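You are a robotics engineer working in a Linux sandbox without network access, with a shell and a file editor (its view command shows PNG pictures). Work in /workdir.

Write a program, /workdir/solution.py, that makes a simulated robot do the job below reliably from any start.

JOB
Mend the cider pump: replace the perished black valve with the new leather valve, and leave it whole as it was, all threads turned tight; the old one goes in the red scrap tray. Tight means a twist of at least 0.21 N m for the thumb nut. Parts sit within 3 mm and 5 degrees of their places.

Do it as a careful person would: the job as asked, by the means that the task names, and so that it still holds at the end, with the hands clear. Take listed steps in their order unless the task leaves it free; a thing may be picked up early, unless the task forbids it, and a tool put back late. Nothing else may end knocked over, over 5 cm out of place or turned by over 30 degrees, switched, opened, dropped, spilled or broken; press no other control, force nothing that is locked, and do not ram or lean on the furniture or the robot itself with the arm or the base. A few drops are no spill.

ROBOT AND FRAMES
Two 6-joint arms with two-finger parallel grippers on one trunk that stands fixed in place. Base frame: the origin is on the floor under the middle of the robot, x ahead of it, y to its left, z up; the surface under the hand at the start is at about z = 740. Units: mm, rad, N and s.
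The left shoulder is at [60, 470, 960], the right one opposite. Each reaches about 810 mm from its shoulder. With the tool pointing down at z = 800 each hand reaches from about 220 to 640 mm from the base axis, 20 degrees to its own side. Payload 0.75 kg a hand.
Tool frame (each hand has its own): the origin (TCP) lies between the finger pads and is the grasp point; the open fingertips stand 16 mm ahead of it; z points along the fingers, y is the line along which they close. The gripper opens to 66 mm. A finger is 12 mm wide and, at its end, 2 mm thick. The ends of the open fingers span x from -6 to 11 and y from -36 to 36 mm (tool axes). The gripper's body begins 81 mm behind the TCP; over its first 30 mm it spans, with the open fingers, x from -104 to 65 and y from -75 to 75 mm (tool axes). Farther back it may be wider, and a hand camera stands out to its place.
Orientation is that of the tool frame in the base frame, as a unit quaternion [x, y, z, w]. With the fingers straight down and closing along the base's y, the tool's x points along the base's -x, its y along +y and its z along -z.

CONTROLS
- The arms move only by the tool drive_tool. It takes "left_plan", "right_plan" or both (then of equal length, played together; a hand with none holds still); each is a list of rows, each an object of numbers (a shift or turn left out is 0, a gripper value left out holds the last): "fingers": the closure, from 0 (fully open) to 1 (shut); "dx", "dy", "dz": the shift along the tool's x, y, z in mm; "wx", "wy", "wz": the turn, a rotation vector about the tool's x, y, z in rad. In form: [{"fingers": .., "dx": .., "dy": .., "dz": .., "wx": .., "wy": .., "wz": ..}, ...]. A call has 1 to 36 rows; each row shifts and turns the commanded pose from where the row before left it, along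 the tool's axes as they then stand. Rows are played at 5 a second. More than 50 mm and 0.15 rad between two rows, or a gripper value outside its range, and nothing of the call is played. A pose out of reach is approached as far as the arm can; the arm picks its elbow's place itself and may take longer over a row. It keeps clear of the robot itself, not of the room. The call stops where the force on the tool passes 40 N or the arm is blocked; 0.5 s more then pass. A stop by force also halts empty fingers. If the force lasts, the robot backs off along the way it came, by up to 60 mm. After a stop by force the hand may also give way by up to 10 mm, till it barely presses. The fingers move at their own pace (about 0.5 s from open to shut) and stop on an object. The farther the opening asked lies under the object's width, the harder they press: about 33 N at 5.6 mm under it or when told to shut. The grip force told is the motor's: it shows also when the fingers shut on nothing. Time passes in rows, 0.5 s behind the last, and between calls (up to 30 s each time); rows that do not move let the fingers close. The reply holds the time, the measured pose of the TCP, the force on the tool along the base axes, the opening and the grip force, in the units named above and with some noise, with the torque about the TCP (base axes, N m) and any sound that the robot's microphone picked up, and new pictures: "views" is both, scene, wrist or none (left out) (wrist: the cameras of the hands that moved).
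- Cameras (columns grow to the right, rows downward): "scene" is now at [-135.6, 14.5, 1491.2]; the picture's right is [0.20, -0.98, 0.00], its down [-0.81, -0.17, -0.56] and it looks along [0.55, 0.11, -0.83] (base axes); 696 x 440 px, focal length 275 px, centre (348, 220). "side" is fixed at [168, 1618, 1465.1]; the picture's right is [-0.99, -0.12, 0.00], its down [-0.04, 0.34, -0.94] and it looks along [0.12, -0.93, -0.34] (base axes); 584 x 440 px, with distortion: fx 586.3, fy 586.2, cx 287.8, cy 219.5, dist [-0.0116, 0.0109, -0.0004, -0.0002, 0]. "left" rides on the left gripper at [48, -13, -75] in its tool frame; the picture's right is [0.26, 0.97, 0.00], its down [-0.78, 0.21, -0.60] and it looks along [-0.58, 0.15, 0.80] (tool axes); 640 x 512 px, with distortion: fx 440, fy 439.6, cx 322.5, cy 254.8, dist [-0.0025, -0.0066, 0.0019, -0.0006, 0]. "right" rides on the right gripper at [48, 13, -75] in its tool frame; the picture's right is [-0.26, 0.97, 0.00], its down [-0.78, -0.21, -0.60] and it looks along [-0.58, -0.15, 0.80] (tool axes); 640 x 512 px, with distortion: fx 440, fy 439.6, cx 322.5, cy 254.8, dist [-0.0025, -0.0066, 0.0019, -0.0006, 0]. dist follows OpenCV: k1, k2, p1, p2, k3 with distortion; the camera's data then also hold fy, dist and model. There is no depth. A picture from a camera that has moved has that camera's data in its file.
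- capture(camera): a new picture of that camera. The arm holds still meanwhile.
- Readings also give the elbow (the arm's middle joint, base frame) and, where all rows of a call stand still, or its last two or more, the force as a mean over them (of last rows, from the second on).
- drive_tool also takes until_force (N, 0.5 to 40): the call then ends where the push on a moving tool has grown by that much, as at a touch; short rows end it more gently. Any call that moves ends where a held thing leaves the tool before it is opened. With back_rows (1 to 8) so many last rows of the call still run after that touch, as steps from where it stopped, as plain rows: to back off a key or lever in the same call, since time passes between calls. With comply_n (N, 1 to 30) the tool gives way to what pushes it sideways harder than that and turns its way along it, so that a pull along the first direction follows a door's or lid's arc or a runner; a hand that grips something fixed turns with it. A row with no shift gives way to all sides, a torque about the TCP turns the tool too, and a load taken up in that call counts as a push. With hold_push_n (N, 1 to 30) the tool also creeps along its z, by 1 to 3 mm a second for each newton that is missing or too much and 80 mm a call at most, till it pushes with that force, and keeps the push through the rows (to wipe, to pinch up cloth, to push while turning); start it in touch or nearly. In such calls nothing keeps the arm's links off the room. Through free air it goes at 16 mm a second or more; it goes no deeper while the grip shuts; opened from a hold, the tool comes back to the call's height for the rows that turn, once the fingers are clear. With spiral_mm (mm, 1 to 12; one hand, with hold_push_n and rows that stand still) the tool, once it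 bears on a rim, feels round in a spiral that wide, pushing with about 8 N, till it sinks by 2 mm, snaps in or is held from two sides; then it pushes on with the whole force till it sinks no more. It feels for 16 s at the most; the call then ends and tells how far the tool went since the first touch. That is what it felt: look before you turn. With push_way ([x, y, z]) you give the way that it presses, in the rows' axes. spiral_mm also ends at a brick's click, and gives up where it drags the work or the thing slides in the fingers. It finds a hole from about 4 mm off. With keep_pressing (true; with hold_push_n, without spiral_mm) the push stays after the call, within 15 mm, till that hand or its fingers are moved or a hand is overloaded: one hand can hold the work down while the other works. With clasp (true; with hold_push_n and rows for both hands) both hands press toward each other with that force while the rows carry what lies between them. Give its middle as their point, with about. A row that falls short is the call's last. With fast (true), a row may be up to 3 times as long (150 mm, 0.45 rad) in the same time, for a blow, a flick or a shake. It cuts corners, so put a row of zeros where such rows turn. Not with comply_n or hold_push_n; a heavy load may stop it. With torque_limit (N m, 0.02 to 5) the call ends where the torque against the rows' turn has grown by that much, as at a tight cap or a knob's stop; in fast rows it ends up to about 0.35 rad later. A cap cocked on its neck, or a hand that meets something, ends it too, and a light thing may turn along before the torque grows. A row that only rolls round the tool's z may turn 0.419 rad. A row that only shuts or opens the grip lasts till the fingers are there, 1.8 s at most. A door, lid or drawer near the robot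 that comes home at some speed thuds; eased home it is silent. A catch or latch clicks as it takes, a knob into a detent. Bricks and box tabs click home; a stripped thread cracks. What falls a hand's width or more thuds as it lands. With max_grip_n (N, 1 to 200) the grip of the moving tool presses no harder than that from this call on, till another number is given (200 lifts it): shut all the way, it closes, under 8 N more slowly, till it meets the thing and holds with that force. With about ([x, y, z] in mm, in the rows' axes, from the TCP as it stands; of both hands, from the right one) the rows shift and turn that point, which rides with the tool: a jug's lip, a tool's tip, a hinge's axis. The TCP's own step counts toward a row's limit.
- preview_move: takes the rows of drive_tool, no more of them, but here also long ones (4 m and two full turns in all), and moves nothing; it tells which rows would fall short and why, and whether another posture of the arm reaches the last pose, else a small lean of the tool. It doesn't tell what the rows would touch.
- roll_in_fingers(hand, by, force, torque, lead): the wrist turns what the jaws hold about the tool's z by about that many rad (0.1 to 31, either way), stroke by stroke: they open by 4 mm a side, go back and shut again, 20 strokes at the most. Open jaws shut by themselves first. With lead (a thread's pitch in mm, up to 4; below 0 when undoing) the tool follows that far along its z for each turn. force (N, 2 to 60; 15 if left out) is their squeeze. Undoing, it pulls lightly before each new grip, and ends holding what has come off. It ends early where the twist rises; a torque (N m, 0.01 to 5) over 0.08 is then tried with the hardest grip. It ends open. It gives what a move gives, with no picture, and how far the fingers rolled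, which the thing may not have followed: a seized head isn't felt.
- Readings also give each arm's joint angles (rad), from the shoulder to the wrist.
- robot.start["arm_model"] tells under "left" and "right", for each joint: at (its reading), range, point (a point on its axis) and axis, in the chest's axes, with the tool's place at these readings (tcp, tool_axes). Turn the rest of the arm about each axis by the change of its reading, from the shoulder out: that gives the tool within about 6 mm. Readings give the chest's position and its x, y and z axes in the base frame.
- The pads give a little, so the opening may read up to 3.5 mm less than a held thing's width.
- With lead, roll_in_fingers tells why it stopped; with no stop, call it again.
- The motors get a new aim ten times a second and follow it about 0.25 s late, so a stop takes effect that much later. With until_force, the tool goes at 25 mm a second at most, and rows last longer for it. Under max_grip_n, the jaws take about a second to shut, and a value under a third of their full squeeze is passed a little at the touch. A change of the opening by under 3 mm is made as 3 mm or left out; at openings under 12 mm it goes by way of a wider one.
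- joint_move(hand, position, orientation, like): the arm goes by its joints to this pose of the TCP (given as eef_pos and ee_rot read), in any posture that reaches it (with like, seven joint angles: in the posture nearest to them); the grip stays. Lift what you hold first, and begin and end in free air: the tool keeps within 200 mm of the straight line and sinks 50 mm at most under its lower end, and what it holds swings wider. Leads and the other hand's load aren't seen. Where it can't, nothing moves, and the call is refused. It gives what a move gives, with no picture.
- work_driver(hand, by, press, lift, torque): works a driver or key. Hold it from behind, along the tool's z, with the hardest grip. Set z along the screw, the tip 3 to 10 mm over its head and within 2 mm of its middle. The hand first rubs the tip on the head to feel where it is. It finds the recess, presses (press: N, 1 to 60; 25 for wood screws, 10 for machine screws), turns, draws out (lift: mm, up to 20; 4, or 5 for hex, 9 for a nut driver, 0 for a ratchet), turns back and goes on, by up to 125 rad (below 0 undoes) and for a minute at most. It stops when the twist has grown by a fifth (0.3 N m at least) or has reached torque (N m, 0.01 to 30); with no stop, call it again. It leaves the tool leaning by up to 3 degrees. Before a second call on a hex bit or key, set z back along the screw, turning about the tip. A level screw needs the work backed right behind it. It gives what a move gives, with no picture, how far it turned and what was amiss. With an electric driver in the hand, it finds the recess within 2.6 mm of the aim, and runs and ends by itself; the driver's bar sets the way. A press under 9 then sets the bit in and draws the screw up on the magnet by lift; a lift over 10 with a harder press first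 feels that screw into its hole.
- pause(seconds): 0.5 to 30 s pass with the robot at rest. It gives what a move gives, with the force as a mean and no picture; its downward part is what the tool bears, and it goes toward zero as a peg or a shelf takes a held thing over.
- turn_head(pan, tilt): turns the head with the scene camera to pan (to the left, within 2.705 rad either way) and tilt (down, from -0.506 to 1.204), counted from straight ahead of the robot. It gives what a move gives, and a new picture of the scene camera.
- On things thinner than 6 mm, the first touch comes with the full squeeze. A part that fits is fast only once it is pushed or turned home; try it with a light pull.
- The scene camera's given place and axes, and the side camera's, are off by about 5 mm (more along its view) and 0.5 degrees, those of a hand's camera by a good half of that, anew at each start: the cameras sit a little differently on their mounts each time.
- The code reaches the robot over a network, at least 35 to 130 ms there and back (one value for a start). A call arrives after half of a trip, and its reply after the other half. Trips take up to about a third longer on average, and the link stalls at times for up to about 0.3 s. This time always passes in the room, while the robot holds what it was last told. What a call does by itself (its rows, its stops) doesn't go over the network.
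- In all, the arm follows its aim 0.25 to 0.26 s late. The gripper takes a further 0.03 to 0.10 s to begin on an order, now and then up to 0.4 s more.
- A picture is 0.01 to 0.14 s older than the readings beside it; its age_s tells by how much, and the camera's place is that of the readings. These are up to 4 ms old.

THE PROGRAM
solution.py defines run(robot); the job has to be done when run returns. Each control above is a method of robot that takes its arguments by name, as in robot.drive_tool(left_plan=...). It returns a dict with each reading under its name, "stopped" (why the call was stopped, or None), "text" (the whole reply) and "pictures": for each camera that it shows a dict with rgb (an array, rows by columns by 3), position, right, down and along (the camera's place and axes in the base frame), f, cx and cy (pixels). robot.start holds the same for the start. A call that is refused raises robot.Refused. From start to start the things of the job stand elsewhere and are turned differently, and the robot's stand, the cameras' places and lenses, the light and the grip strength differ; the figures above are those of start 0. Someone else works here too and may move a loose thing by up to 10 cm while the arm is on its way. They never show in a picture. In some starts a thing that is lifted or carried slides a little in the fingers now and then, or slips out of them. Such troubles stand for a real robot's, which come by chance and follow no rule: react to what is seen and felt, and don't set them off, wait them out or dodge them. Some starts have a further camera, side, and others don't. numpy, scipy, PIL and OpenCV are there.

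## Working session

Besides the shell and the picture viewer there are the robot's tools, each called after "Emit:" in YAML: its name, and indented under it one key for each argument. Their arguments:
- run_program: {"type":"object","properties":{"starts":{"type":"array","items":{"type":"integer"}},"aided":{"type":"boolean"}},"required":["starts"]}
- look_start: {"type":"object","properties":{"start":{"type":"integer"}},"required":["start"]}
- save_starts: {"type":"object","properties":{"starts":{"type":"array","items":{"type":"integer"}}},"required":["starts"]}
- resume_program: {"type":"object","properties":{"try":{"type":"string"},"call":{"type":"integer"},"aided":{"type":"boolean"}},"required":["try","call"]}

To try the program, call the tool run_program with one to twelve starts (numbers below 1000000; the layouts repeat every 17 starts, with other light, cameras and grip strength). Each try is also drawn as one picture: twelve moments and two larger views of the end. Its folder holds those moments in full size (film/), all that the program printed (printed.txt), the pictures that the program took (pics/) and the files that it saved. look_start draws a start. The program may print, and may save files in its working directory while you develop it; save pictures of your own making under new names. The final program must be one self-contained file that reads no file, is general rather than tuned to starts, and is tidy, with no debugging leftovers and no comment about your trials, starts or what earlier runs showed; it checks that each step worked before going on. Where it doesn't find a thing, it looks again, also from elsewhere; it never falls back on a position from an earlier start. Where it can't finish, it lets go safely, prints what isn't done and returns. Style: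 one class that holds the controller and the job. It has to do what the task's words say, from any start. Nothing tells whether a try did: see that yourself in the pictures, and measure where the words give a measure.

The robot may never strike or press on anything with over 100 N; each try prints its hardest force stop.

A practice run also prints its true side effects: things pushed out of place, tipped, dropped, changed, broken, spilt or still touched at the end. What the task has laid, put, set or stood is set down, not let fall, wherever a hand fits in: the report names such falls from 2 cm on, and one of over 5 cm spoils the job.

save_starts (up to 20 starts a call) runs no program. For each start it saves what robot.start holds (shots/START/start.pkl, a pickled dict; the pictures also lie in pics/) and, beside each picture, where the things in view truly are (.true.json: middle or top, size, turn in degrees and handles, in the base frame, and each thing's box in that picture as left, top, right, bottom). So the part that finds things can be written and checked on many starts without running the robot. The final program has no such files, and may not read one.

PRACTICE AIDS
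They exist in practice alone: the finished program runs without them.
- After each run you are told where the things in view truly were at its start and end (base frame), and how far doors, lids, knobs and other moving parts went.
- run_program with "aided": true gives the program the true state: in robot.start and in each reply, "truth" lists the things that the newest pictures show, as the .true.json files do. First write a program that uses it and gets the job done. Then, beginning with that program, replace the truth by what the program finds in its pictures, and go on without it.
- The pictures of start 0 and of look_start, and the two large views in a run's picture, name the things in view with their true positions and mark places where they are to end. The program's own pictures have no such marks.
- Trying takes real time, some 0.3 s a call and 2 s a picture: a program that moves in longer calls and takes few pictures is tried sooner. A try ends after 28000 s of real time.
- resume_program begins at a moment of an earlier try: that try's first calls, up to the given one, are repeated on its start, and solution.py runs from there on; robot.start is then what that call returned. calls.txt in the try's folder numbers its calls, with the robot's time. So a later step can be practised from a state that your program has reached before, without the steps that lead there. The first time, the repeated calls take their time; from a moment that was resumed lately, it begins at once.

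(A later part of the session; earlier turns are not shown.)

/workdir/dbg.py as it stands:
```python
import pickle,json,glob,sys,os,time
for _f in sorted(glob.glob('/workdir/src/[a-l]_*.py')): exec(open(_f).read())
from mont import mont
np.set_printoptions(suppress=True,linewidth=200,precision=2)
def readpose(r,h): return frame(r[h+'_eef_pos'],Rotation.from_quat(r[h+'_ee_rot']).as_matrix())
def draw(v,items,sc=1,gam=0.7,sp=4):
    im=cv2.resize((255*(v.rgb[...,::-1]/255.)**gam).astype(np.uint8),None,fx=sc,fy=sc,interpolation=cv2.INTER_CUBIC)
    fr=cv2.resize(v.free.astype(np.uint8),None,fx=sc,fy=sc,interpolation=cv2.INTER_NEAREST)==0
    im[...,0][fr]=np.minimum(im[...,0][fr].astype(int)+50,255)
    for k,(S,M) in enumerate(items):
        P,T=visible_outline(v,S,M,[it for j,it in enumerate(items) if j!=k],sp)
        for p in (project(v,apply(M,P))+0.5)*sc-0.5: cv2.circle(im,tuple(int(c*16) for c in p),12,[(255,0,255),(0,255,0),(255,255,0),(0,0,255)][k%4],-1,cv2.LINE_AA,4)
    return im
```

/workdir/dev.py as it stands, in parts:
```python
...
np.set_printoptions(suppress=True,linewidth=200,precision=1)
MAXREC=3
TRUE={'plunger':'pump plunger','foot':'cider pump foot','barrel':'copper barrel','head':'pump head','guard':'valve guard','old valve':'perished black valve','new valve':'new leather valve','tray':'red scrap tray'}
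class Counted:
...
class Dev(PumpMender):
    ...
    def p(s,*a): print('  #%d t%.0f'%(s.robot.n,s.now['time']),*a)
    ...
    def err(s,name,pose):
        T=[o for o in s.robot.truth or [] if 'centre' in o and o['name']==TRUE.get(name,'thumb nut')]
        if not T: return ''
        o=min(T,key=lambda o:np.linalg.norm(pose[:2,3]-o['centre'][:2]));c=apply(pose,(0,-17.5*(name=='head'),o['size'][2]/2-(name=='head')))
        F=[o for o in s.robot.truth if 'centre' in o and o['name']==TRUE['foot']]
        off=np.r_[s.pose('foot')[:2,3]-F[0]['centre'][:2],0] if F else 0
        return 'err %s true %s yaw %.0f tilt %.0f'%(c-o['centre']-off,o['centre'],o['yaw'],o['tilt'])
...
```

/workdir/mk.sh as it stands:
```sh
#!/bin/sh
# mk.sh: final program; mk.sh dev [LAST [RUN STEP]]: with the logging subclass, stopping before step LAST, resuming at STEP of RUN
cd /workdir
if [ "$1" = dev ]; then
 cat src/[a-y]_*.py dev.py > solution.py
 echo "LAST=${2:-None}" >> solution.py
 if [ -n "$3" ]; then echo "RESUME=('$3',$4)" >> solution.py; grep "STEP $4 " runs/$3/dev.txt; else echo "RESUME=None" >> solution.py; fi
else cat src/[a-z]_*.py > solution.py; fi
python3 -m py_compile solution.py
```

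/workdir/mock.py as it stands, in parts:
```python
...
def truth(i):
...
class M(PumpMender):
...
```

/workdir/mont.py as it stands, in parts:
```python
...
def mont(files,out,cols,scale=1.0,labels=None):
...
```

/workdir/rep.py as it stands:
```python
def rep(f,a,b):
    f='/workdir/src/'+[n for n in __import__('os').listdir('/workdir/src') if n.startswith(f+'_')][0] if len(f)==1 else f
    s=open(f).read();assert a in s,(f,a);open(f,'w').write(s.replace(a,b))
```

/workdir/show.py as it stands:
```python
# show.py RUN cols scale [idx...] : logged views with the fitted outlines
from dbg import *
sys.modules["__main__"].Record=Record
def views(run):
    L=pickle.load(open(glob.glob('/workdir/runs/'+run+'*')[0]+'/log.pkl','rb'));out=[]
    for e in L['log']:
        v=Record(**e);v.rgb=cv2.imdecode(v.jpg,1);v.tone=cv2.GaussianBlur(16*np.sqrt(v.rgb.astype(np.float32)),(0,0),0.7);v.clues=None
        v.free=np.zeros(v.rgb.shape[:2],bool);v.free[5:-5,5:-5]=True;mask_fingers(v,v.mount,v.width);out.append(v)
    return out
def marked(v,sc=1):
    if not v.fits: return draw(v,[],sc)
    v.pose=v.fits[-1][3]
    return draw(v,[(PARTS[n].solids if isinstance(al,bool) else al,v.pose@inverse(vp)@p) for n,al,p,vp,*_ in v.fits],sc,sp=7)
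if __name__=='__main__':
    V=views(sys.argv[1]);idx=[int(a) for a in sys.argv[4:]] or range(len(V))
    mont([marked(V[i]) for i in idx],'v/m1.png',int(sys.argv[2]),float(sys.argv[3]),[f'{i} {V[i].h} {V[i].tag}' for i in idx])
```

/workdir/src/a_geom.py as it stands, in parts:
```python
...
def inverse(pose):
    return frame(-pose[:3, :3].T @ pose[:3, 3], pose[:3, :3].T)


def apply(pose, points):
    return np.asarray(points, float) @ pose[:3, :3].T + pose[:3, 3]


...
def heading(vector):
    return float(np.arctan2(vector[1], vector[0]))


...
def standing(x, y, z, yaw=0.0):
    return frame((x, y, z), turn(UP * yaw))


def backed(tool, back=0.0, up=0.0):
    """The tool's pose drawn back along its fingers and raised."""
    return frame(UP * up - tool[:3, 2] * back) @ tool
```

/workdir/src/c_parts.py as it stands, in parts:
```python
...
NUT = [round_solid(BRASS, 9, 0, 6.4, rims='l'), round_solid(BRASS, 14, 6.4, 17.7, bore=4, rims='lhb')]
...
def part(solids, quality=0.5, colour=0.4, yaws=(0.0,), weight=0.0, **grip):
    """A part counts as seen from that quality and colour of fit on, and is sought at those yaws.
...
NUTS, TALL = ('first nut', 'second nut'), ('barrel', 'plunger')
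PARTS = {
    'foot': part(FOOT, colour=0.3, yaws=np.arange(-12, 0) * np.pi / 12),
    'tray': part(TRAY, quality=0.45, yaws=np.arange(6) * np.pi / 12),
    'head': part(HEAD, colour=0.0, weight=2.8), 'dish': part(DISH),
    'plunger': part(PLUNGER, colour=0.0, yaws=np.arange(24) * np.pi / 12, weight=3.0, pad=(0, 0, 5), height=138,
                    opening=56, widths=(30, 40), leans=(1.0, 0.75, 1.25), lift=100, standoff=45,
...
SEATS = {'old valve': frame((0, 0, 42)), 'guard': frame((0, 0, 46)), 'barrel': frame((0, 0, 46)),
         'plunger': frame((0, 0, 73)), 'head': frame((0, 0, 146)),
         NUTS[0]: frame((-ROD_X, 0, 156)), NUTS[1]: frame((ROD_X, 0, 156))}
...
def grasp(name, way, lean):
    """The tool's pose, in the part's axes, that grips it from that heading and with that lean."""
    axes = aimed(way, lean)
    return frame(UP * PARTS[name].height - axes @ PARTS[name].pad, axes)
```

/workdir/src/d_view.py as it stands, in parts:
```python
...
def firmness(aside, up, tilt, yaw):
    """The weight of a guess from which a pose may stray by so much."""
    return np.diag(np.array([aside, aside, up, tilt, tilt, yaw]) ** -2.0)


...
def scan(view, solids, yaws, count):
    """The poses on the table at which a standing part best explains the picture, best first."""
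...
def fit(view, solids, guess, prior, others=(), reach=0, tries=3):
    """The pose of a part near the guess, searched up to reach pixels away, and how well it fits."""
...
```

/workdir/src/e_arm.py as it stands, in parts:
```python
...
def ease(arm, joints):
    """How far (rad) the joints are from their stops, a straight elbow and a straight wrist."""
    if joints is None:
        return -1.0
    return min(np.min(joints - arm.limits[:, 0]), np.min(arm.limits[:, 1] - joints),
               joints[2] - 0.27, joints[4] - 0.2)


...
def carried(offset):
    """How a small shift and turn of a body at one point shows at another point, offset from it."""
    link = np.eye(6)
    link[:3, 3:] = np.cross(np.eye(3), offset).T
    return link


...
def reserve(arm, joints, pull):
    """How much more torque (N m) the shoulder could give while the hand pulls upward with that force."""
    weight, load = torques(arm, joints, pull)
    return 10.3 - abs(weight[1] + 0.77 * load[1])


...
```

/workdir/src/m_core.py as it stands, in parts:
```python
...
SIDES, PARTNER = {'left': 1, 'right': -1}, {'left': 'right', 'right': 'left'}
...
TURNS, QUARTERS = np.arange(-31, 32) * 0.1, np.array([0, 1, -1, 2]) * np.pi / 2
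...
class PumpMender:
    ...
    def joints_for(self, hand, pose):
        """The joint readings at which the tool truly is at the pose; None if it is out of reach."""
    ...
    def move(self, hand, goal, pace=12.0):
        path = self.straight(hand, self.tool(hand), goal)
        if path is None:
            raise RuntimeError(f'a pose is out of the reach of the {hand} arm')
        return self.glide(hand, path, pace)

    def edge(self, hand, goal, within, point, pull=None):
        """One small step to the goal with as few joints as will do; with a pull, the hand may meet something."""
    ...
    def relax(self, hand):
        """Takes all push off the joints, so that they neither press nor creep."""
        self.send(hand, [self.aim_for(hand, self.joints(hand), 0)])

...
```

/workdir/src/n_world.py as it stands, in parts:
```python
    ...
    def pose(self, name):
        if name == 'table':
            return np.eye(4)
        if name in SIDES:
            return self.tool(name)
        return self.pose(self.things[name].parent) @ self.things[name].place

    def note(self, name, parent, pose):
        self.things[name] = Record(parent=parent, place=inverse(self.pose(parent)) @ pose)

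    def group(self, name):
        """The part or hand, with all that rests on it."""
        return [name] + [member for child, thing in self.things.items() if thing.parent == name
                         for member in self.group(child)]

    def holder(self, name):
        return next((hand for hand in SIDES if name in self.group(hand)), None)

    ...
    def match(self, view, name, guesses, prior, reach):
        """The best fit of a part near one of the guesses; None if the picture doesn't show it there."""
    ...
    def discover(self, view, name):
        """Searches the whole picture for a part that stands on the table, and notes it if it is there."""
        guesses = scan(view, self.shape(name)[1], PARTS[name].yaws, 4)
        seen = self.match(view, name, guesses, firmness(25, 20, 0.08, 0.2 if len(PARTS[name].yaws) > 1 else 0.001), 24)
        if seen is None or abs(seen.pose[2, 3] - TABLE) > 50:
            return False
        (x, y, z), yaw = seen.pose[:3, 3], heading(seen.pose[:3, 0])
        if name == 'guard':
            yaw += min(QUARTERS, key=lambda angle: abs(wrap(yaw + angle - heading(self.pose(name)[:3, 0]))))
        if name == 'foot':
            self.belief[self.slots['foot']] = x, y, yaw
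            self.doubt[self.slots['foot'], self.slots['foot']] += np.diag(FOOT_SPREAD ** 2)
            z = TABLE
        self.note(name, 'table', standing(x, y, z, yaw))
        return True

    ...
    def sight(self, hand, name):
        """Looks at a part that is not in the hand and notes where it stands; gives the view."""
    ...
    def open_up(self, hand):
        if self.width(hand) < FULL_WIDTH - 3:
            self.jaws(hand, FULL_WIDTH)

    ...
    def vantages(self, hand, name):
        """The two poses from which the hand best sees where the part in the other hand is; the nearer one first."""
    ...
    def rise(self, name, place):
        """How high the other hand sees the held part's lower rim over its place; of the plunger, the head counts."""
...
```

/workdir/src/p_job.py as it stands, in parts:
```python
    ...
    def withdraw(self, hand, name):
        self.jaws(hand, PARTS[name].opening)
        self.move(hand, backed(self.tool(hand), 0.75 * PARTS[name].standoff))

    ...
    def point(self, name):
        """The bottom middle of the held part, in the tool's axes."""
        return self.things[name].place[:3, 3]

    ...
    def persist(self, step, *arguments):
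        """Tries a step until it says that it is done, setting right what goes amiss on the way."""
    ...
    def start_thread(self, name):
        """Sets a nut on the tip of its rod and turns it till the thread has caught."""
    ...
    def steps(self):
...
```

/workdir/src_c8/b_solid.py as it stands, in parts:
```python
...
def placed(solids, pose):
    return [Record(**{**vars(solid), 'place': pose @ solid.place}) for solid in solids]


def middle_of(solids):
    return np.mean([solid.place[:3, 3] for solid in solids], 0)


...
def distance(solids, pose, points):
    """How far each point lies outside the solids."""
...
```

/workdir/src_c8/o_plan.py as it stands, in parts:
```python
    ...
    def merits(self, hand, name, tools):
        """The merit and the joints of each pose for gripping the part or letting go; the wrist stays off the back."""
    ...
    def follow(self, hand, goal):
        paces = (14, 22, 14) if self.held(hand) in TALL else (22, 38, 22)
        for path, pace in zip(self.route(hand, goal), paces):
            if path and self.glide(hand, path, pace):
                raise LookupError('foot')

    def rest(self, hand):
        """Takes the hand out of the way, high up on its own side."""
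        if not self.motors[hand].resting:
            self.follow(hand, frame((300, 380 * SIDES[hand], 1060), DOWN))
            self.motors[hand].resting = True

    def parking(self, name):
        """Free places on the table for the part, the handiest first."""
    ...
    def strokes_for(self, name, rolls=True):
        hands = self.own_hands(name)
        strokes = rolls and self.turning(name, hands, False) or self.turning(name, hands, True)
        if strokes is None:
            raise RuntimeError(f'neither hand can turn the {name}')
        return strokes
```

View /workdir/v/m1.png

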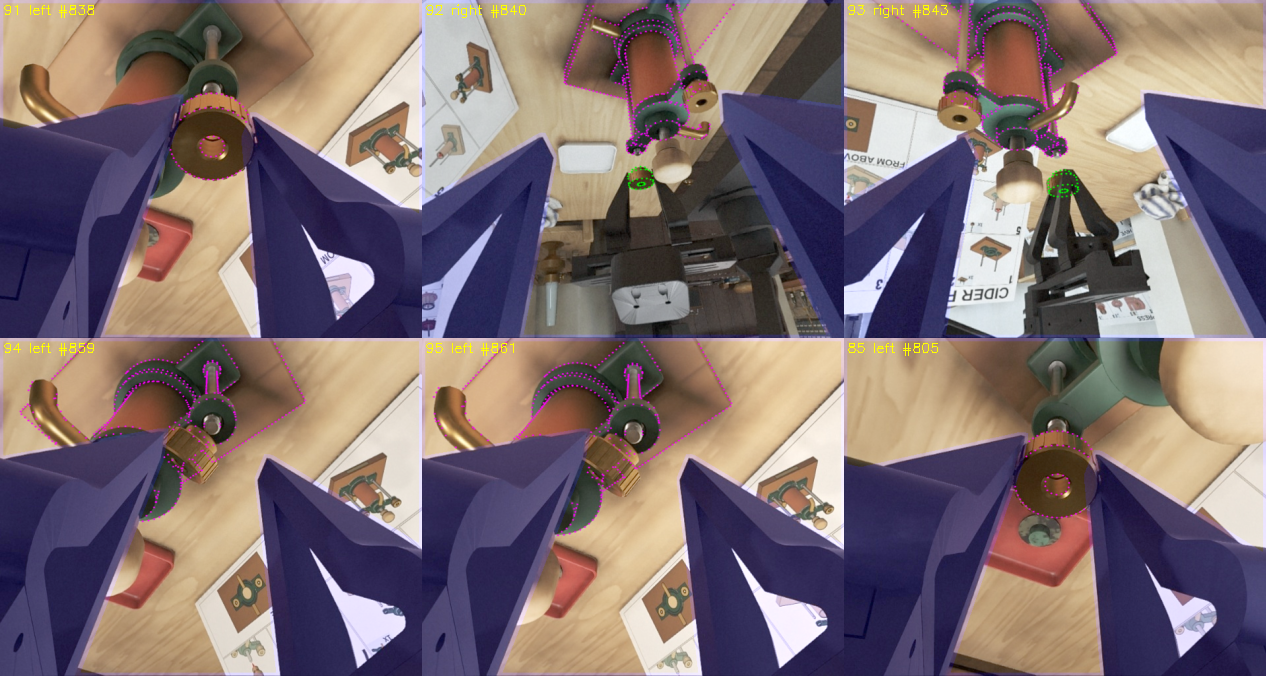

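```bash
cd /workdir; grep -h "pull " runs/0[23]*/dev.txt runs/04*/dev.txt | awk '{print $4,$5}' | sort | uniq -c | sort -k2,2 -k3,3n | awk '{printf "%s %s x%s; ",$2,$3,$1}'; echo; cat > t38.py <<'EOF'
from show import *
V=views(sys.argv[1])
def shape(v):
    back=inverse(v.world['foot']);return [s for m in ('foot','barrel','head') for s in placed(PARTS[m].solids,back@v.world[m])]
ims=[]
for i in map(int,sys.argv[2:]):
    v=V[i];name=[f for f in v.fits if 'nut' in f[0]][-1][0];v.pose=v.fits[0][3]
    oth=[(PARTS[n].solids,P) for n,P in v.world.items() if n not in('foot','barrel','head','dish')]+[(t.solids,P) for t,P in v.hiding]
    f=fit(v,shape(v),v.world['foot'],firmness(25,25,.1,.1),oth,21)
    n=fit(v,NUT,v.world[name],firmness(2.5,4,.02,.001),[(PARTS[k].solids,P) for k,P in v.world.items() if k not in(name,'dish')],30)
    rel=inverse(f.pose)@n.pose;R=v.world['foot'][:3,:3]
    T=[o for o in v.truth if 'centre' in o];F=[o for o in T if o['name']=='cider pump foot'][0]
    N=min([o for o in T if o['name']=='thumb nut'],key=lambda o:np.linalg.norm(n.pose[:3,3]-o['centre']))
    print(i,name,'q %.2f n%d'%(f.quality,f.count),'seen',(R@rel[:3,3]).round(1),'model',(v.world[name][:3,3]-v.world['foot'][:3,3]).round(1),'true',np.subtract(N['centre'],[*F['centre'][:2],749]),'sd',np.sqrt(np.diag(carried(n.pose[:3,3]-apply(f.pose,middle_of(shape(v))))@np.linalg.inv(f.weight)@carried(n.pose[:3,3]-apply(f.pose,middle_of(shape(v)))).T))[:3].round(2),np.sqrt(np.diag(np.linalg.inv(n.weight)))[:3].round(2))
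    ims.append(draw(v,[(shape(v),f.pose),(NUT,n.pose)],1,sp=5))
mont(ims,'v/m1.png',2,1.0,sys.argv[2:])
EOF
python3 t38.py 040 85 91 92 93
```

```text
False -0.1 x2; False -0.0 x4; False 0.1 x5; False 0.2 x3; False 0.3 x7; False 0.4 x4; False 0.7 x4; False 0.8 x1; False 0.9 x2; False 1.1 x1; False 1.2 x3; False 1.4 x2; False 1.5 x2; False 1.7 x1; False 1.8 x2; False 2.1 x1; False 2.3 x1; False 2.5 x1; False 2.9 x1; False 3.0 x1; False 3.1 x2; False 4.1 x1; False 5.3 x1; True 8.2 x1; True 8.5 x1; True 9.6 x1; True 10.2 x2; True 10.4 x2; True 10.5 x2; True 11.5 x1; True 11.6 x2; True 11.8 x2; True 13.1 x1; 
85 second nut q 0.68 n316 seen [-15.9 -57.3 183.8] model [-17.1 -56.  183.3] true [-16. -57. 185.] sd [0.21 0.19 0.62] [0.24 0.34 0.49]
91 first nut q 0.79 n440 seen [ 17.   54.9 183.9] model [ 16.3  55.9 182.7] true [ 17.  55. 186.] sd [0.17 0.25 0.3 ] [0.25 0.32 0.47]
92 first nut q 0.81 n555 seen [ 15.9  57.2 183.7] model [ 15.9  56.6 181.2] true [ 17.  56. 184.] sd [0.31 0.57 0.58] [0.71 2.2  1.13]
93 first nut q 0.77 n618 seen [ 14.7  59.2 182. ] model [ 15.7  58.5 182.3] true [ 17.  56. 183.] sd [0.4  0.27 0.41] [1.77 1.52 1.16]
```

View /workdir/v/m1.png

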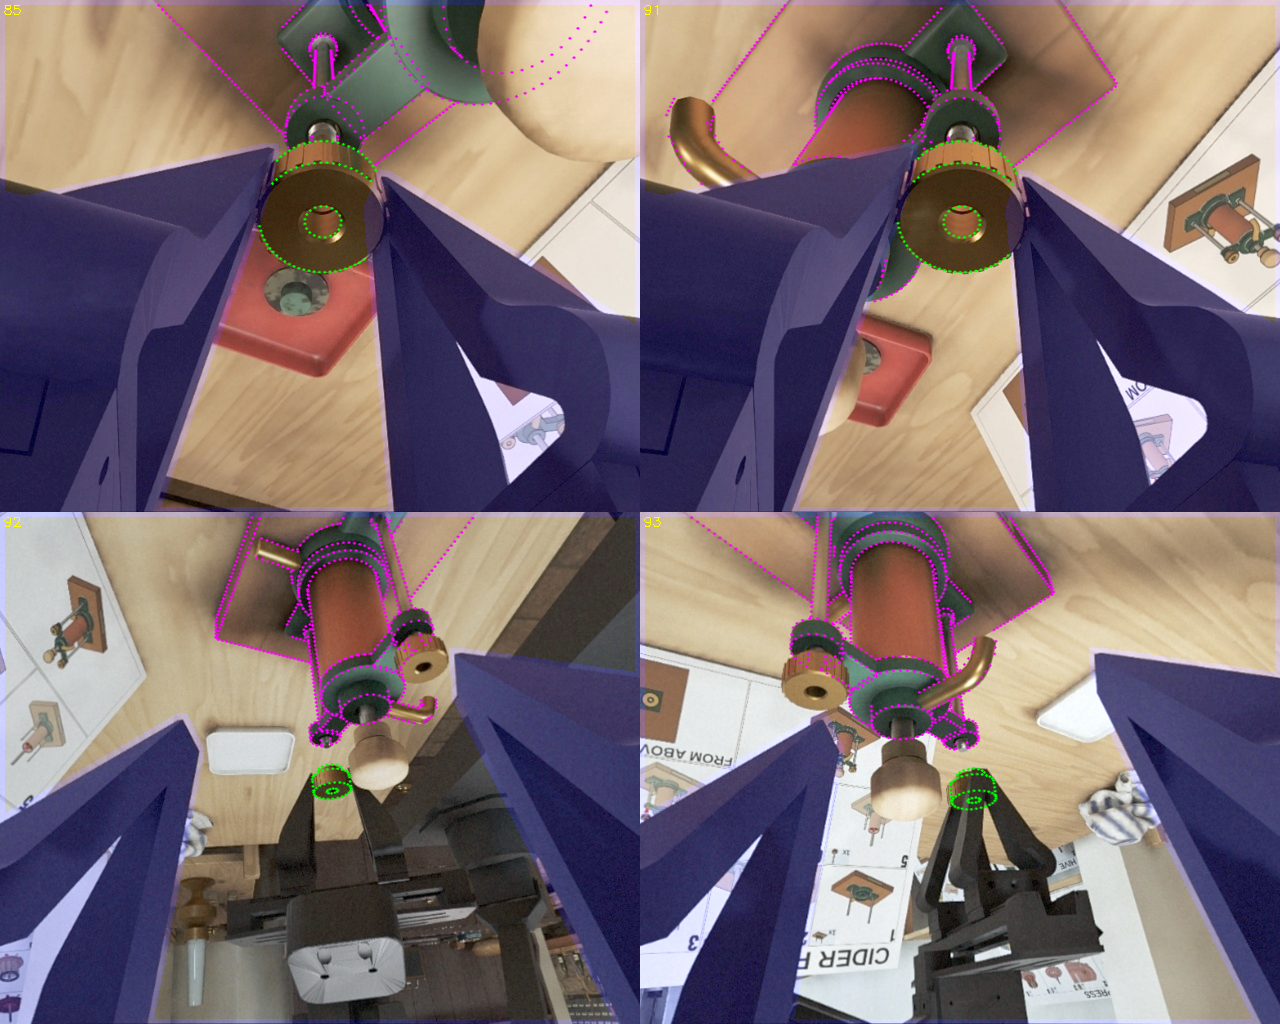

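```bash
cd /workdir; cat > e1.py <<'EOF'
from rep import rep
rep('c',"gates=[(15, -4, 'foot')]","gates=[(15, 7, 1, 'foot')]")
rep('c',"gates=[(68, 52, 'foot')]","gates=[(68, 60, 52, 'foot')]")
rep('c',"gates=[(32, 14, 'guard'), (11, -4, 'foot')]","gates=[(32, 23, 14, 'guard'), (11, 3.5, -2, 'foot')]")
rep('c',"gates=[(18, -4, 'foot')]","gates=[(18, 8, 1, 'foot')]")
rep('c',"it passes gates: from one height over the seat to another, in line with a part.","it passes gates: heights at which it starts, is through and stops, and the part to follow.")
rep('p',"(above, below, guide) = self.holder(name), gate","(above, through, below, guide) = self.holder(name), gate")
rep('p',"if max(height, self.rise(name, place)) < (above + below) / 2:","if max(height, self.rise(name, place)) < through:")
rep('p',"self.point(name), -6, stride=12)","self.point(name), -2, stride=12)")
rep('p',"SEATS['guard'], 2.5)","SEATS['guard'], 3.3)")
rep('p',"SEATS['old valve'], 2.7)","SEATS['old valve'], 3.3)")
rep('p',"SEATS['barrel'], 3)","SEATS['barrel'], 3.3)")
rep('n','''        """Has the other hand look from two sides at the part held over the pump, and notes how it truly hangs."""
        hand, shown = self.holder(name), 0
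        watcher, prior = PARTNER[hand], firmness(3, 3, 0.025, 0.08 if len(PARTS[name].yaws) > 1 else 0.001)
        self.open_up(watcher)
        for tool in self.vantages(watcher, name):
''','''        """Notes how a part truly hangs over the pump; but for a nut, the other hand looks at it from two sides."""
        hand, shown = self.holder(name), 0
        watcher = hand if name in NUTS else PARTNER[hand]
        prior = firmness(3, 3, 0.025, 0.08 if len(PARTS[name].yaws) > 1 else 0.001)
        for tool in [self.tool(hand)] if watcher == hand else self.vantages(watcher, name):
''')
rep('n','''the nearer one first."""
        pose, points''','''the nearer one first."""
        self.open_up(hand)
        pose, points''')
rep('p','''        start = self.tool(hand)
        self.edge(hand, backed(start, up=3), (2, 1, 0.05, 0.05), (0, 0, 0), pull=6.0)
        if self.tool(hand)[2, 3] - start[2, 3] > 5:
            return True
        self.relax(hand)
        return False
''','''        start, height = self.tool(hand), 0.0
        for _ in range(4):
            self.edge(hand, backed(start, up=height + 3), (2, 1, 0.05, 0.05), (0, 0, 0), pull=6.0)
            height, before = self.tool(hand)[2, 3] - start[2, 3], height
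            if height > 7:
                return True
            if height - before < 1.2:
                break
        self.relax(hand)
        return False
''')
rep('p',"            self.move(hand, backed(goal, up=14), pace=20)\n","            self.move(hand, backed(goal, up=PARTS[name].lift), pace=20)\n")
rep('p','''            self.withdraw(hand, name)
            raise LookupError('foot' if self.things[name].parent == 'foot' else name)
''','''            self.withdraw(hand, name)
            raise LookupError('foot' if self.is_seated(hand, name) else name)
''')
rep('n','''    def holds(self, hand, name):''','''    def is_seated(self, hand, name):
        """Tells whether the part is on the pump, and the hand sees it there."""
        if self.things[name].parent != 'foot':
            return False
        view = self.sight(hand, 'foot')
        return self.match(view, name, [self.pose(name)], firmness(2, 5, 0.02, 0.05), 24) is not None

    def holds(self, hand, name):''')
rep('p','''        strokes, seat = self.strokes_for(name), SEATS[name][2, 3]
''','''        self.start_thread(name)
        strokes, seat = self.strokes_for(name), SEATS[name][2, 3]
''')
EOF
python3 e1.py; grep -n "STEP 1[01]" runs/040_start0/dev.txt; tail -3 runs/040_start0/calls.txt; head -3 runs/040_start0/calls.txt
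```

```text
269:  #736 t1136 === STEP 10 plunger
299:  #787 t1205 === STEP 11 second nut
901 1398.8 s drive_tool
902 1400.5 s drive_tool
903 1403.8 s drive_tool
1 3.1 s drive_tool
2 5.2 s drive_tool
3 5.4 s capture
```

```bash
cd /workdir; cat > e1.py <<'EOF'
from rep import rep
rep('n','''        guesses = scan(view, self.shape(name)[1], PARTS[name].yaws, 4)
''','''        twins = [self.pose(nut) for nut in NUTS if name in NUTS and nut != name]
        guesses = [guess for guess in scan(view, self.shape(name)[1], PARTS[name].yaws, 4)
                   if all(np.linalg.norm(guess[:2, 3] - twin[:2, 3]) > 27 for twin in twins)]
''')
EOF
python3 e1.py; sh mk.sh dev; OMP_NUM_THREADS=1 python3 mock.py 2
```

```text
NOWAY left [(array([371.21,  39.75, 836.63]), array([ 1.12,  0.59,  1.6 , -0.77,  0.75,  1.5 ]), 3.0), (array([ 300.,  380., 1060.]), array([ 0.36, -0.34,  1.92,  0.  ,  1.56,  0.36]), 3.0)] ['left']
2 [397.  36.] -105 FAIL put back the valve guard: RuntimeError('I find no clear way for the left hand') sim 519 cpu 50 views 55 roll 1.2/0.00 >(445,240) slide!24/20 >(445,-320) plu:l1.0 m1.0 >(285,240) bar:l0.9 m1.0 >(381,280) gua:r0.9 m0.9 >(317,-200) old:r0.6 m1.0 new:l0.6 m1.0 eye2.2/0.4+0.7/0.4 gua:r0.9 m0.9
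```

```bash
cd /workdir; cat > e1.py <<'EOF'
from rep import rep
rep('o','''        self.rest(PARTNER[hand])
        self.follow(hand, goal)
''','''        self.make_way(hand)
        self.follow(hand, goal)

    def make_way(self, hand):
        """Rests the other hand; but first this one, if it bars the way."""
        try:
            self.rest(PARTNER[hand])
        except RuntimeError:
            self.rest(hand)
            self.rest(PARTNER[hand])
''')
rep('p',"(self.free_hands, *(partial(self.rest, hand) for hand in SIDES))","(self.free_hands, *(partial(self.make_way, hand) for hand in SIDES))")
EOF
python3 e1.py; export OMP_NUM_THREADS=1; nproc; (python3 mock.py 2 3 7 8 13 > /tmp/m0.txt &  python3 mock.py 1 15 16 4 5 > /tmp/m1.txt; wait); cat /tmp/m0.txt /tmp/m1.txt
```

```text
1
NOWAY left [(array([371.21,  39.75, 836.63]), array([ 1.12,  0.59,  1.6 , -0.77,  0.75,  1.5 ]), 3.0), (array([ 300.,  380., 1060.]), array([ 0.36, -0.34,  1.92,  0.  ,  1.56,  0.36]), 3.0)] ['left']
2 [397.  36.] -105 OK sim 1076 cpu 79 views 103 roll 1.2/0.00 >(445,240) slide!24/20 >(445,-320) plu:l1.0 m1.0 >(285,240) bar:l0.9 m1.0 >(381,280) gua:r0.9 m0.9 >(317,-200) old:r0.6 m1.0 new:l0.6 m1.0 eye2.2/0.4+0.7/0.4 gua:r0.9 m0.9 eye-2.4/0.0+-2.4/0.4 bar:l0.9 m1.0 eye2.0/0.4+0.4/0.4 plu:l1.0 m1.0 eye1.1/0.4+2.2/0.4 sec:r0.0 m1.0 fir:l0.0 m1.0
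3 [403. -72.] -61 OK sim 1128 cpu 84 views 110 rolr 1.2/0.00 >(285,-200) >(445,-440) plu:r1.0 m1.0 >(285,-440) bar:r0.9 m1.0 >(285,-320) gua:r0.9 m0.9 >(285,120) old:r0.6 m1.0 new:l0.6 m1.0 >(381,120) new:r0.6 m0.7 eye-2.2/0.4+-0.7/0.4 gua:r0.9 m0.9 eye-1.5/0.0+-2.2/0.4 bar:r0.9 m1.0 eye-2.2/0.4+-0.7/0.4 slide!-2/-2 plu:r1.0 m1.0 eye-2.0/0.4+-0.9/0.5 sec:r0.0 m1.0 fir:r0.0 m1.0
7 [376.  72.] -129 OK sim 1053 cpu 71 views 101 roll 1.3/0.00 >(445,280) >(413,-200) plu:l1.0 m1.0 >(285,280) bar:l0.9 m1.0 >(285,440) gua:l0.9 m0.9 >(349,240) old:r0.8 m0.7 new:l0.6 m0.9 eye1.3/0.4+2.2/0.4 gua:l0.9 m0.9 eye2.0/0.0+2.2/0.4 bar:l0.9 m1.0 eye1.8/0.4+0.2/0.4 slide!-2/-2 plu:l1.0 m1.0 eye1.3/0.4+2.2/0.4 sec:r0.0 m1.0 fir:l0.0 m1.0
8 [413.  61.] -77 OK sim 1386 cpu 70 views 166 roll 1.3/0.00 >(381,240) >(445,-160) plu:l1.0 m1.0 >(285,440) bar:l0.9 m1.0 >(285,280) gua:r0.8 m1.0 >(349,-200) old:r0.6 m1.0 new:l0.6 m1.0 eye1.1/0.4+2.2/0.4 gua:r0.8 m1.0 eye-1.5/0.5+-2.4/0.0 bar:l0.9 m1.0 eye2.0/0.4+0.4/0.4 plu:l1.0 m1.0 eye2.0/0.4+0.7/0.4 sec:r0.2 m1.0 fir:l0.0 m1.0
13 [419. -34.] -44 OK sim 1089 cpu 75 views 105 roll 1.2/0.00 >(445,400) slide!23/20 >(445,-240) plu:r1.0 m1.0 >(285,-240) bar:r1.2 m1.0 >(381,-280) gua:r0.9 m0.7 >(349,-160) old:r0.0 m1.0 new:l0.6 m0.8 eye2.0/0.4+0.9/0.5 slide!-1/1 gua:r0.9 m0.7 eye-1.8/0.0+-2.2/0.4 bar:r1.2 m1.0 eye-0.9/0.5+-2.2/0.4 plu:r1.0 m1.0 eye-1.1/0.4+-2.0/0.4 sec:r0.0 m1.0 fir:l0.0 m1.0
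1 [463.  55.] -62 OK sim 1496 cpu 66 views 183 roll 1.2/0.00 >(413,200) >(381,-200) plu:l1.0 m1.0 >(285,440) bar:l0.9 m0.9 >(285,240) gua:l0.8 m1.0 >(349,200) old:r0.6 m1.0 new:l0.6 m1.0 eye1.1/0.4+2.0/0.4 gua:l0.8 m1.0 eye1.3/0.4+1.3/0.4 bar:l0.9 m0.9 eye2.0/0.4+0.4/0.4 plu:l1.0 m1.0 eye1.1/0.4+2.0/0.4 sec:r0.4 m1.0 fir:l0.0 m1.0
15 [422. 108.] -119 OK sim 1108 cpu 82 views 108 roll 1.2/0.00 >(445,280) >(317,240) plu:l1.0 m1.0 >(285,360) bar:l0.9 m1.0 >(381,320) gua:l0.9 m0.9 >(285,120) old:l0.6 m1.0 >(285,-40) old:r0.6 m1.0 new:l0.6 m1.0 eye2.0/0.4+0.7/0.4 gua:l0.9 m0.9 eye1.5/0.2+2.0/0.4 bar:l0.9 m1.0 eye1.8/0.4+0.2/0.4 plu:l1.0 m1.0 eye0.9/0.5+2.0/0.4 sec:l0.0 m1.0 fir:l0.0 m1.0
16 [309.  69.] -130 OK sim 1110 cpu 69 views 105 roll 1.2/0.00 >(445,200) >(349,-200) plu:r1.2 m1.0 >(285,-360) bar:r1.2 m1.0 >(413,-440) gua:l0.9 m1.0 >(349,280) old:r0.6 m1.0 new:l0.6 m1.0 eye1.5/0.5+2.4/0.4 gua:l0.9 m1.0 eye1.5/0.5+2.4/0.2 bar:r1.2 m1.0 eye-1.3/0.4+-2.4/0.4 plu:r1.2 m1.0 eye-1.1/0.2+-2.4/0.4 sec:r0.0 m1.0 fir:l0.0 m1.0
4 [394.  75.] -79 OK sim 1042 cpu 80 views 103 roll 1.3/0.00 >(413,240) slide!22/20 >(317,280) plu:l1.0 m1.0 >(285,440) bar:l0.9 m1.0 >(349,360) gua:r0.8 m0.9 >(381,-160) old:r0.6 m1.0 new:l0.6 m1.0 eye1.1/0.4+2.2/0.4 gua:r0.8 m0.9 eye-1.5/0.0+-2.4/0.0 bar:l0.9 m1.0 eye1.3/0.4+2.2/0.4 plu:l1.0 m1.0 eye2.0/0.4+0.9/0.5 sec:l0.0 m1.0 fir:l0.0 m1.0
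5 [375.  69.] -59 FAIL lift out the plunger with the head: RuntimeError('I cannot get at the plunger') sim 337 cpu 25 views 25 roll 1.3/0.00 >(445,200) slide!23/20 >(349,240)
```

```bash
cd /workdir; cat > t39.py <<'EOF'
from mock import *
m=M(int(sys.argv[1]));name=sys.argv[2]
st=m.steps();m.persist(*st[0][1:])
m.note(NUTS[0],'table',standing(445,200,740));m.note(NUTS[1],'table',standing(349,240,740))
for h in SIDES:
  for lean in PARTS[name].leans+(.5,1.4):
    holds=[grasp(name,w,lean) for w in TURNS];me,po=m.merits(h,name,[m.pose(name)@x for x in holds])
    i=me.argmax();T=m.pose(name)@holds[i]
    print(h,lean,'best %.2f'%me.max(),(me>.45).sum(),'way %.1f'%(heading(T[:3,1])-1.57),po[i],'res %.2f'%reserve(m.arms[h],po[i],5.8),[round(ease(m.arms[h],m.joints_for(h,t)),2) for t in (T,backed(T,up=100),backed(T,45))])
print([p[:2,3] for p in m.parking(name)[:10]])
EOF
OMP_NUM_THREADS=1 python3 t39.py 5 plunger
```

```text
left 1.0 best 1.00 23 way -2.1 [ 0.56  0.55  1.45  1.04  1.35 -1.94] res 1.12 [np.float64(0.68), np.float64(0.71), np.float64(0.7)]
left 0.75 best 1.00 28 way -2.1 [ 0.63  0.5   1.39  0.79  1.29 -1.74] res 1.10 [np.float64(0.72), np.float64(0.69), np.float64(0.76)]
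left 1.25 best 1.00 25 way -2.0 [ 0.51  0.56  1.59  1.33  1.35 -2.12] res 1.31 [np.float64(0.66), np.float64(0.78), np.float64(0.68)]
left 0.5 best 1.00 33 way -2.0 [ 0.72  0.45  1.36  0.51  1.23 -1.46] res 1.13 [np.float64(0.77), np.float64(0.69), np.float64(0.81)]
left 1.4 best 1.00 23 way -2.0 [ 0.5   0.62  1.61  1.46  1.44 -2.22] res 1.25 [np.float64(0.6), np.float64(0.73), np.float64(0.61)]
right 1.0 best 0.22 0 way 1.3 [ 0.96  0.48  1.56  1.15  0.29 -1.31] res 0.22 [np.float64(0.09), np.float64(0.28), np.float64(0.11)]
right 0.75 best -0.06 0 way 1.1 [ 1.03  0.51  1.37  0.05  0.51 -0.07] res -0.06 [np.float64(0.31), np.float64(0.61), np.float64(0.34)]
right 1.25 best 0.36 0 way 1.3 [ 0.94  0.5   1.71  2.31  0.43 -2.47] res 0.36 [np.float64(0.23), np.float64(0.11), np.float64(0.28)]
right 0.5 best -0.59 0 way 1.1 [ 1.04  0.65  1.03  0.02  0.96 -0.04] res -0.59 [np.float64(0.57), np.float64(0.35), np.float64(0.68)]
right 1.4 best 0.39 0 way 1.2 [ 0.98  0.53  1.78  2.8   0.59 -2.89] res 0.39 [np.float64(0.16), np.float64(0.15), np.float64(0.15)]
[array([ 285., -440.]), array([ 317., -440.]), array([ 445., -440.]), array([ 349., -440.]), array([ 413., -440.]), array([ 381., -440.]), array([ 285., -400.]), array([ 317., -400.]), array([ 285., -360.]), array([ 285., -320.])]
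```

```bash
cd /workdir; cat > e1.py <<'EOF'
from rep import rep
rep('o','''        """Free places on the table for the part, the handiest first."""
        here, size = self.pose(name)[:2, 3], PARTS['head' if name == 'plunger' else name].radius
        scene, places = self.scene(self.group(name)), []
''','''        """Free places on the table for the part, the handiest first; the head may overhang a nut."""
        here, scene, places = self.pose(name)[:2, 3], self.scene(self.group(name)), []
        sizes = [PARTS['head' if name == 'plunger' and thing.solids is not NUT else name].radius for thing, _ in scene]
''')
rep('o',"free = min(distance(thing.solids, pose, spot).min() for thing, pose in scene) - size","free = min(distance(thing.solids, pose, spot).min() - size for (thing, pose), size in zip(scene, sizes))")
EOF
python3 e1.py; export OMP_NUM_THREADS=1; (python3 mock.py 5 6 10 > /tmp/m0.txt &  python3 mock.py 11 12 14 > /tmp/m1.txt; wait); cat /tmp/m0.txt /tmp/m1.txt
```

```text
5 [375.  69.] -59 FAIL lift out the plunger with the head: RuntimeError('I cannot get at the plunger') sim 337 cpu 27 views 25 roll 1.3/0.00 >(445,200) slide!23/20 >(349,240)
6 [405.  74.] -64 OK sim 1136 cpu 101 views 107 roll 1.2/0.00 >(349,240) >(285,200) plu:l1.0 m1.0 >(285,440) bar:l0.9 m1.0 >(285,280) gua:r0.8 m1.0 >(381,-160) old:r0.6 m1.0 new:l0.6 m1.0 eye1.3/0.4+2.2/0.4 gua:r0.8 m1.0 eye-1.5/0.5+-2.4/0.0 bar:l0.9 m1.0 eye1.8/0.2+0.2/0.4 plu:l1.0 m1.0 eye2.0/0.4+0.9/0.5 sec:l0.1 m1.0 fir:l0.0 m1.0
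10 [357. -36.] -87 OK sim 1102 cpu 82 views 104 roll 1.2/0.00 >(445,160) >(445,-400) plu:r1.0 m1.0 >(285,-440) bar:l1.2 m1.0 >(285,200) gua:r0.8 m1.0 >(285,-240) old:r0.6 m1.0 new:l0.6 m1.0 eye0.9/0.5+2.4/0.0 gua:r0.8 m0.9 eye-2.0/0.0+-2.4/0.4 bar:l1.2 m1.0 eye0.9/0.5+2.4/0.4 plu:r1.0 m1.0 eye-1.1/0.4+-2.2/0.4 sec:r0.0 m1.0 fir:l0.0 m1.0
11 [388.  95.] -73 OK sim 1081 cpu 81 views 105 roll 1.2/0.00 >(445,440) >(349,240) plu:l1.0 m1.0 >(285,440) bar:l0.9 m1.0 >(285,320) gua:r0.8 m0.9 >(381,-160) old:r0.6 m1.0 new:l0.6 m1.0 eye1.3/0.4+2.2/0.4 gua:r0.8 m0.9 eye-1.5/0.5+-2.4/0.0 bar:l0.9 m1.0 eye1.3/0.4+2.2/0.4 plu:l1.0 m1.0 eye2.0/0.4+0.9/0.5 sec:l0.0 m1.0 fir:l0.0 m1.0
12 [378.  32.] -63 OK sim 1110 cpu 88 views 105 roll 1.2/0.00 >(445,400) >(445,-160) plu:l1.0 m1.0 >(285,440) bar:r1.2 m0.9 >(285,-200) gua:l0.8 m0.9 >(285,200) old:r0.6 m1.0 new:l0.6 m1.0 eye1.3/0.4+2.2/0.4 gua:l0.8 m0.9 eye2.2/0.0+2.2/0.0 bar:r1.2 m0.9 eye-1.1/0.4+-2.4/0.0 plu:l1.0 m1.0 eye1.1/0.4+2.2/0.4 sec:r0.0 m1.0 fir:l0.0 m1.0
14 [407.  73.] -70 OK sim 1111 cpu 83 views 107 roll 1.2/0.00 >(413,240) slide!22/20 >(317,240) plu:l1.0 m1.0 >(285,440) bar:l0.9 m1.0 >(285,320) gua:r0.8 m1.0 >(381,-160) old:r0.6 m1.0 new:l0.6 m1.0 eye1.3/0.4+2.2/0.4 gua:r0.8 m1.0 eye-1.8/0.4+-2.4/0.0 bar:l0.9 m1.0 eye1.1/0.4+2.2/0.4 plu:l1.0 m1.0 eye0.9/0.5+2.0/0.4 sec:l0.1 m1.0 fir:l0.0 m1.0
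```

```bash
cd /workdir; cat > t39.py <<'EOF'
from mock import *
m=M(int(sys.argv[1]));name=sys.argv[2]
st=m.steps();m.persist(*st[0][1:])
m.note(NUTS[0],'table',standing(445,200,740));m.note(NUTS[1],'table',standing(349,240,740))
print({n:m.pose(n)[:2,3] for n in ('dish','tray')})
for p in m.parking(name):
  if p[1,3]>0:
    for lean in PARTS[name].leans[:1]:
      holds=[grasp(name,w,lean) for w in TURNS];me,po=m.merits('left',name,[p@x for x in holds]);print(p[:2,3],lean,me.max().round(2),po[me.argmax()])
for i in range(17):
    S,W=truth(i);print(i,W['foot'][:2,3],W['new valve'][:2,3],W['tray'][:2,3])
EOF
OMP_NUM_THREADS=1 python3 t39.py 5 plunger
```

```text
{'dish': array([405., 363.]), 'tray': array([ 439., -249.])}
0 [391.  52.] [450. 390.] [ 457. -178.]
1 [463.  55.] [503. 322.] [ 518. -224.]
2 [397.  36.] [455. 404.] [ 482. -178.]
3 [403. -72.] [453. 282.] [ 457. -309.]
4 [394.  75.] [500. 340.] [ 520. -300.]
5 [375.  69.] [405. 363.] [ 439. -249.]
6 [405.  74.] [454. 334.] [ 520. -300.]
7 [376.  72.] [500. 440.] [ 558. -157.]
8 [413.  61.] [500. 333.] [ 520. -300.]
9 [377. 117.] [450. 490.] [ 514. -104.]
10 [357. -36.] [450. 340.] [ 471. -245.]
11 [388.  95.] [451. 299.] [ 520. -300.]
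12 [378.  32.] [404. 249.] [ 462. -322.]
13 [419. -34.] [453. 219.] [ 502. -371.]
14 [407.  73.] [500. 340.] [ 520. -300.]
15 [422. 108.] [500. 440.] [ 520. -300.]
16 [309.  69.] [450. 390.] [ 512. -206.]
```

```bash
cd /workdir; cat > e1.py <<'EOF'
from rep import rep
rep('o','''        """Free places on the table for the part, the handiest first; the head may overhang a nut."""
        here, scene, places = self.pose(name)[:2, 3], self.scene(self.group(name)), []
        sizes = [PARTS['head' if name == 'plunger' and thing.solids is not NUT else name].radius for thing, _ in scene]
''','''        """Free places on the table for the part, the handiest first; the head may overhang the nuts and the dish."""
        here, scene, places = self.pose(name)[:2, 3], self.scene(self.group(name)), []
        sizes = [PARTS['head' if name == 'plunger' and other not in (*NUTS, 'dish') else name].radius
                 for other in self.things if other not in self.group(name)]
''')
EOF
python3 e1.py; export OMP_NUM_THREADS=1; (python3 mock.py 5 3 > /tmp/m0.txt &  python3 mock.py 12 13 > /tmp/m1.txt; wait); cat /tmp/m0.txt /tmp/m1.txt; sh mk.sh dev
```

```text
5 [375.  69.] -59 OK sim 1082 cpu 98 views 103 roll 1.3/0.00 >(445,200) slide!23/20 >(349,240) plu:l1.0 m1.0 >(285,280) bar:l0.9 m1.0 >(285,440) gua:r0.8 m1.0 >(285,-160) old:r0.6 m1.0 new:l0.6 m1.0 eye1.8/0.4+0.4/0.4 gua:r0.8 m0.9 eye-1.5/0.5+-2.4/0.0 bar:l0.9 m1.0 eye1.8/0.4+0.2/0.4 plu:l1.0 m1.0 eye1.3/0.4+2.2/0.4 sec:l0.0 m1.0 fir:l0.0 m1.0
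3 [403. -72.] -61 OK sim 1128 cpu 99 views 110 rolr 1.2/0.00 >(285,-200) >(445,-440) plu:r1.0 m1.0 >(285,-440) bar:r0.9 m1.0 >(285,-320) gua:r0.9 m0.9 >(285,120) old:r0.6 m1.0 new:l0.6 m1.0 >(381,120) new:r0.6 m0.7 eye-2.2/0.4+-0.7/0.4 gua:r0.9 m0.9 eye-1.5/0.0+-2.2/0.4 bar:r0.9 m1.0 eye-2.2/0.4+-0.7/0.4 slide!-2/-2 plu:r1.0 m1.0 eye-2.0/0.4+-0.9/0.5 sec:r0.0 m1.0 fir:r0.0 m1.0
12 [378.  32.] -63 OK sim 1110 cpu 80 views 105 roll 1.2/0.00 >(445,400) >(445,-160) plu:l1.0 m1.0 >(285,440) bar:r1.2 m0.9 >(285,-200) gua:l0.8 m0.9 >(285,200) old:r0.6 m1.0 new:l0.6 m1.0 eye1.3/0.4+2.2/0.4 gua:l0.8 m0.9 eye2.2/0.0+2.2/0.0 bar:r1.2 m0.9 eye-1.1/0.4+-2.4/0.0 plu:l1.0 m1.0 eye1.1/0.4+2.2/0.4 sec:r0.0 m1.0 fir:l0.0 m1.0
13 [419. -34.] -44 OK sim 1089 cpu 81 views 105 roll 1.2/0.00 >(445,400) slide!23/20 >(445,-240) plu:r1.0 m1.0 >(285,-240) bar:r1.2 m1.0 >(381,-280) gua:r0.9 m0.7 >(349,-160) old:r0.0 m1.0 new:l0.6 m0.8 eye2.0/0.4+0.9/0.5 slide!-1/1 gua:r0.9 m0.7 eye-1.8/0.0+-2.2/0.4 bar:r1.2 m1.0 eye-0.9/0.5+-2.2/0.4 plu:r1.0 m1.0 eye-1.1/0.4+-2.0/0.4 sec:r0.0 m1.0 fir:l0.0 m1.0
```

```bash
cd /workdir; sed -i 's/^MAXREC=3/MAXREC=6/' dev.py; sh mk.sh dev; tail -2 solution.py
```

```text
LAST=None
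RESUME=None
```

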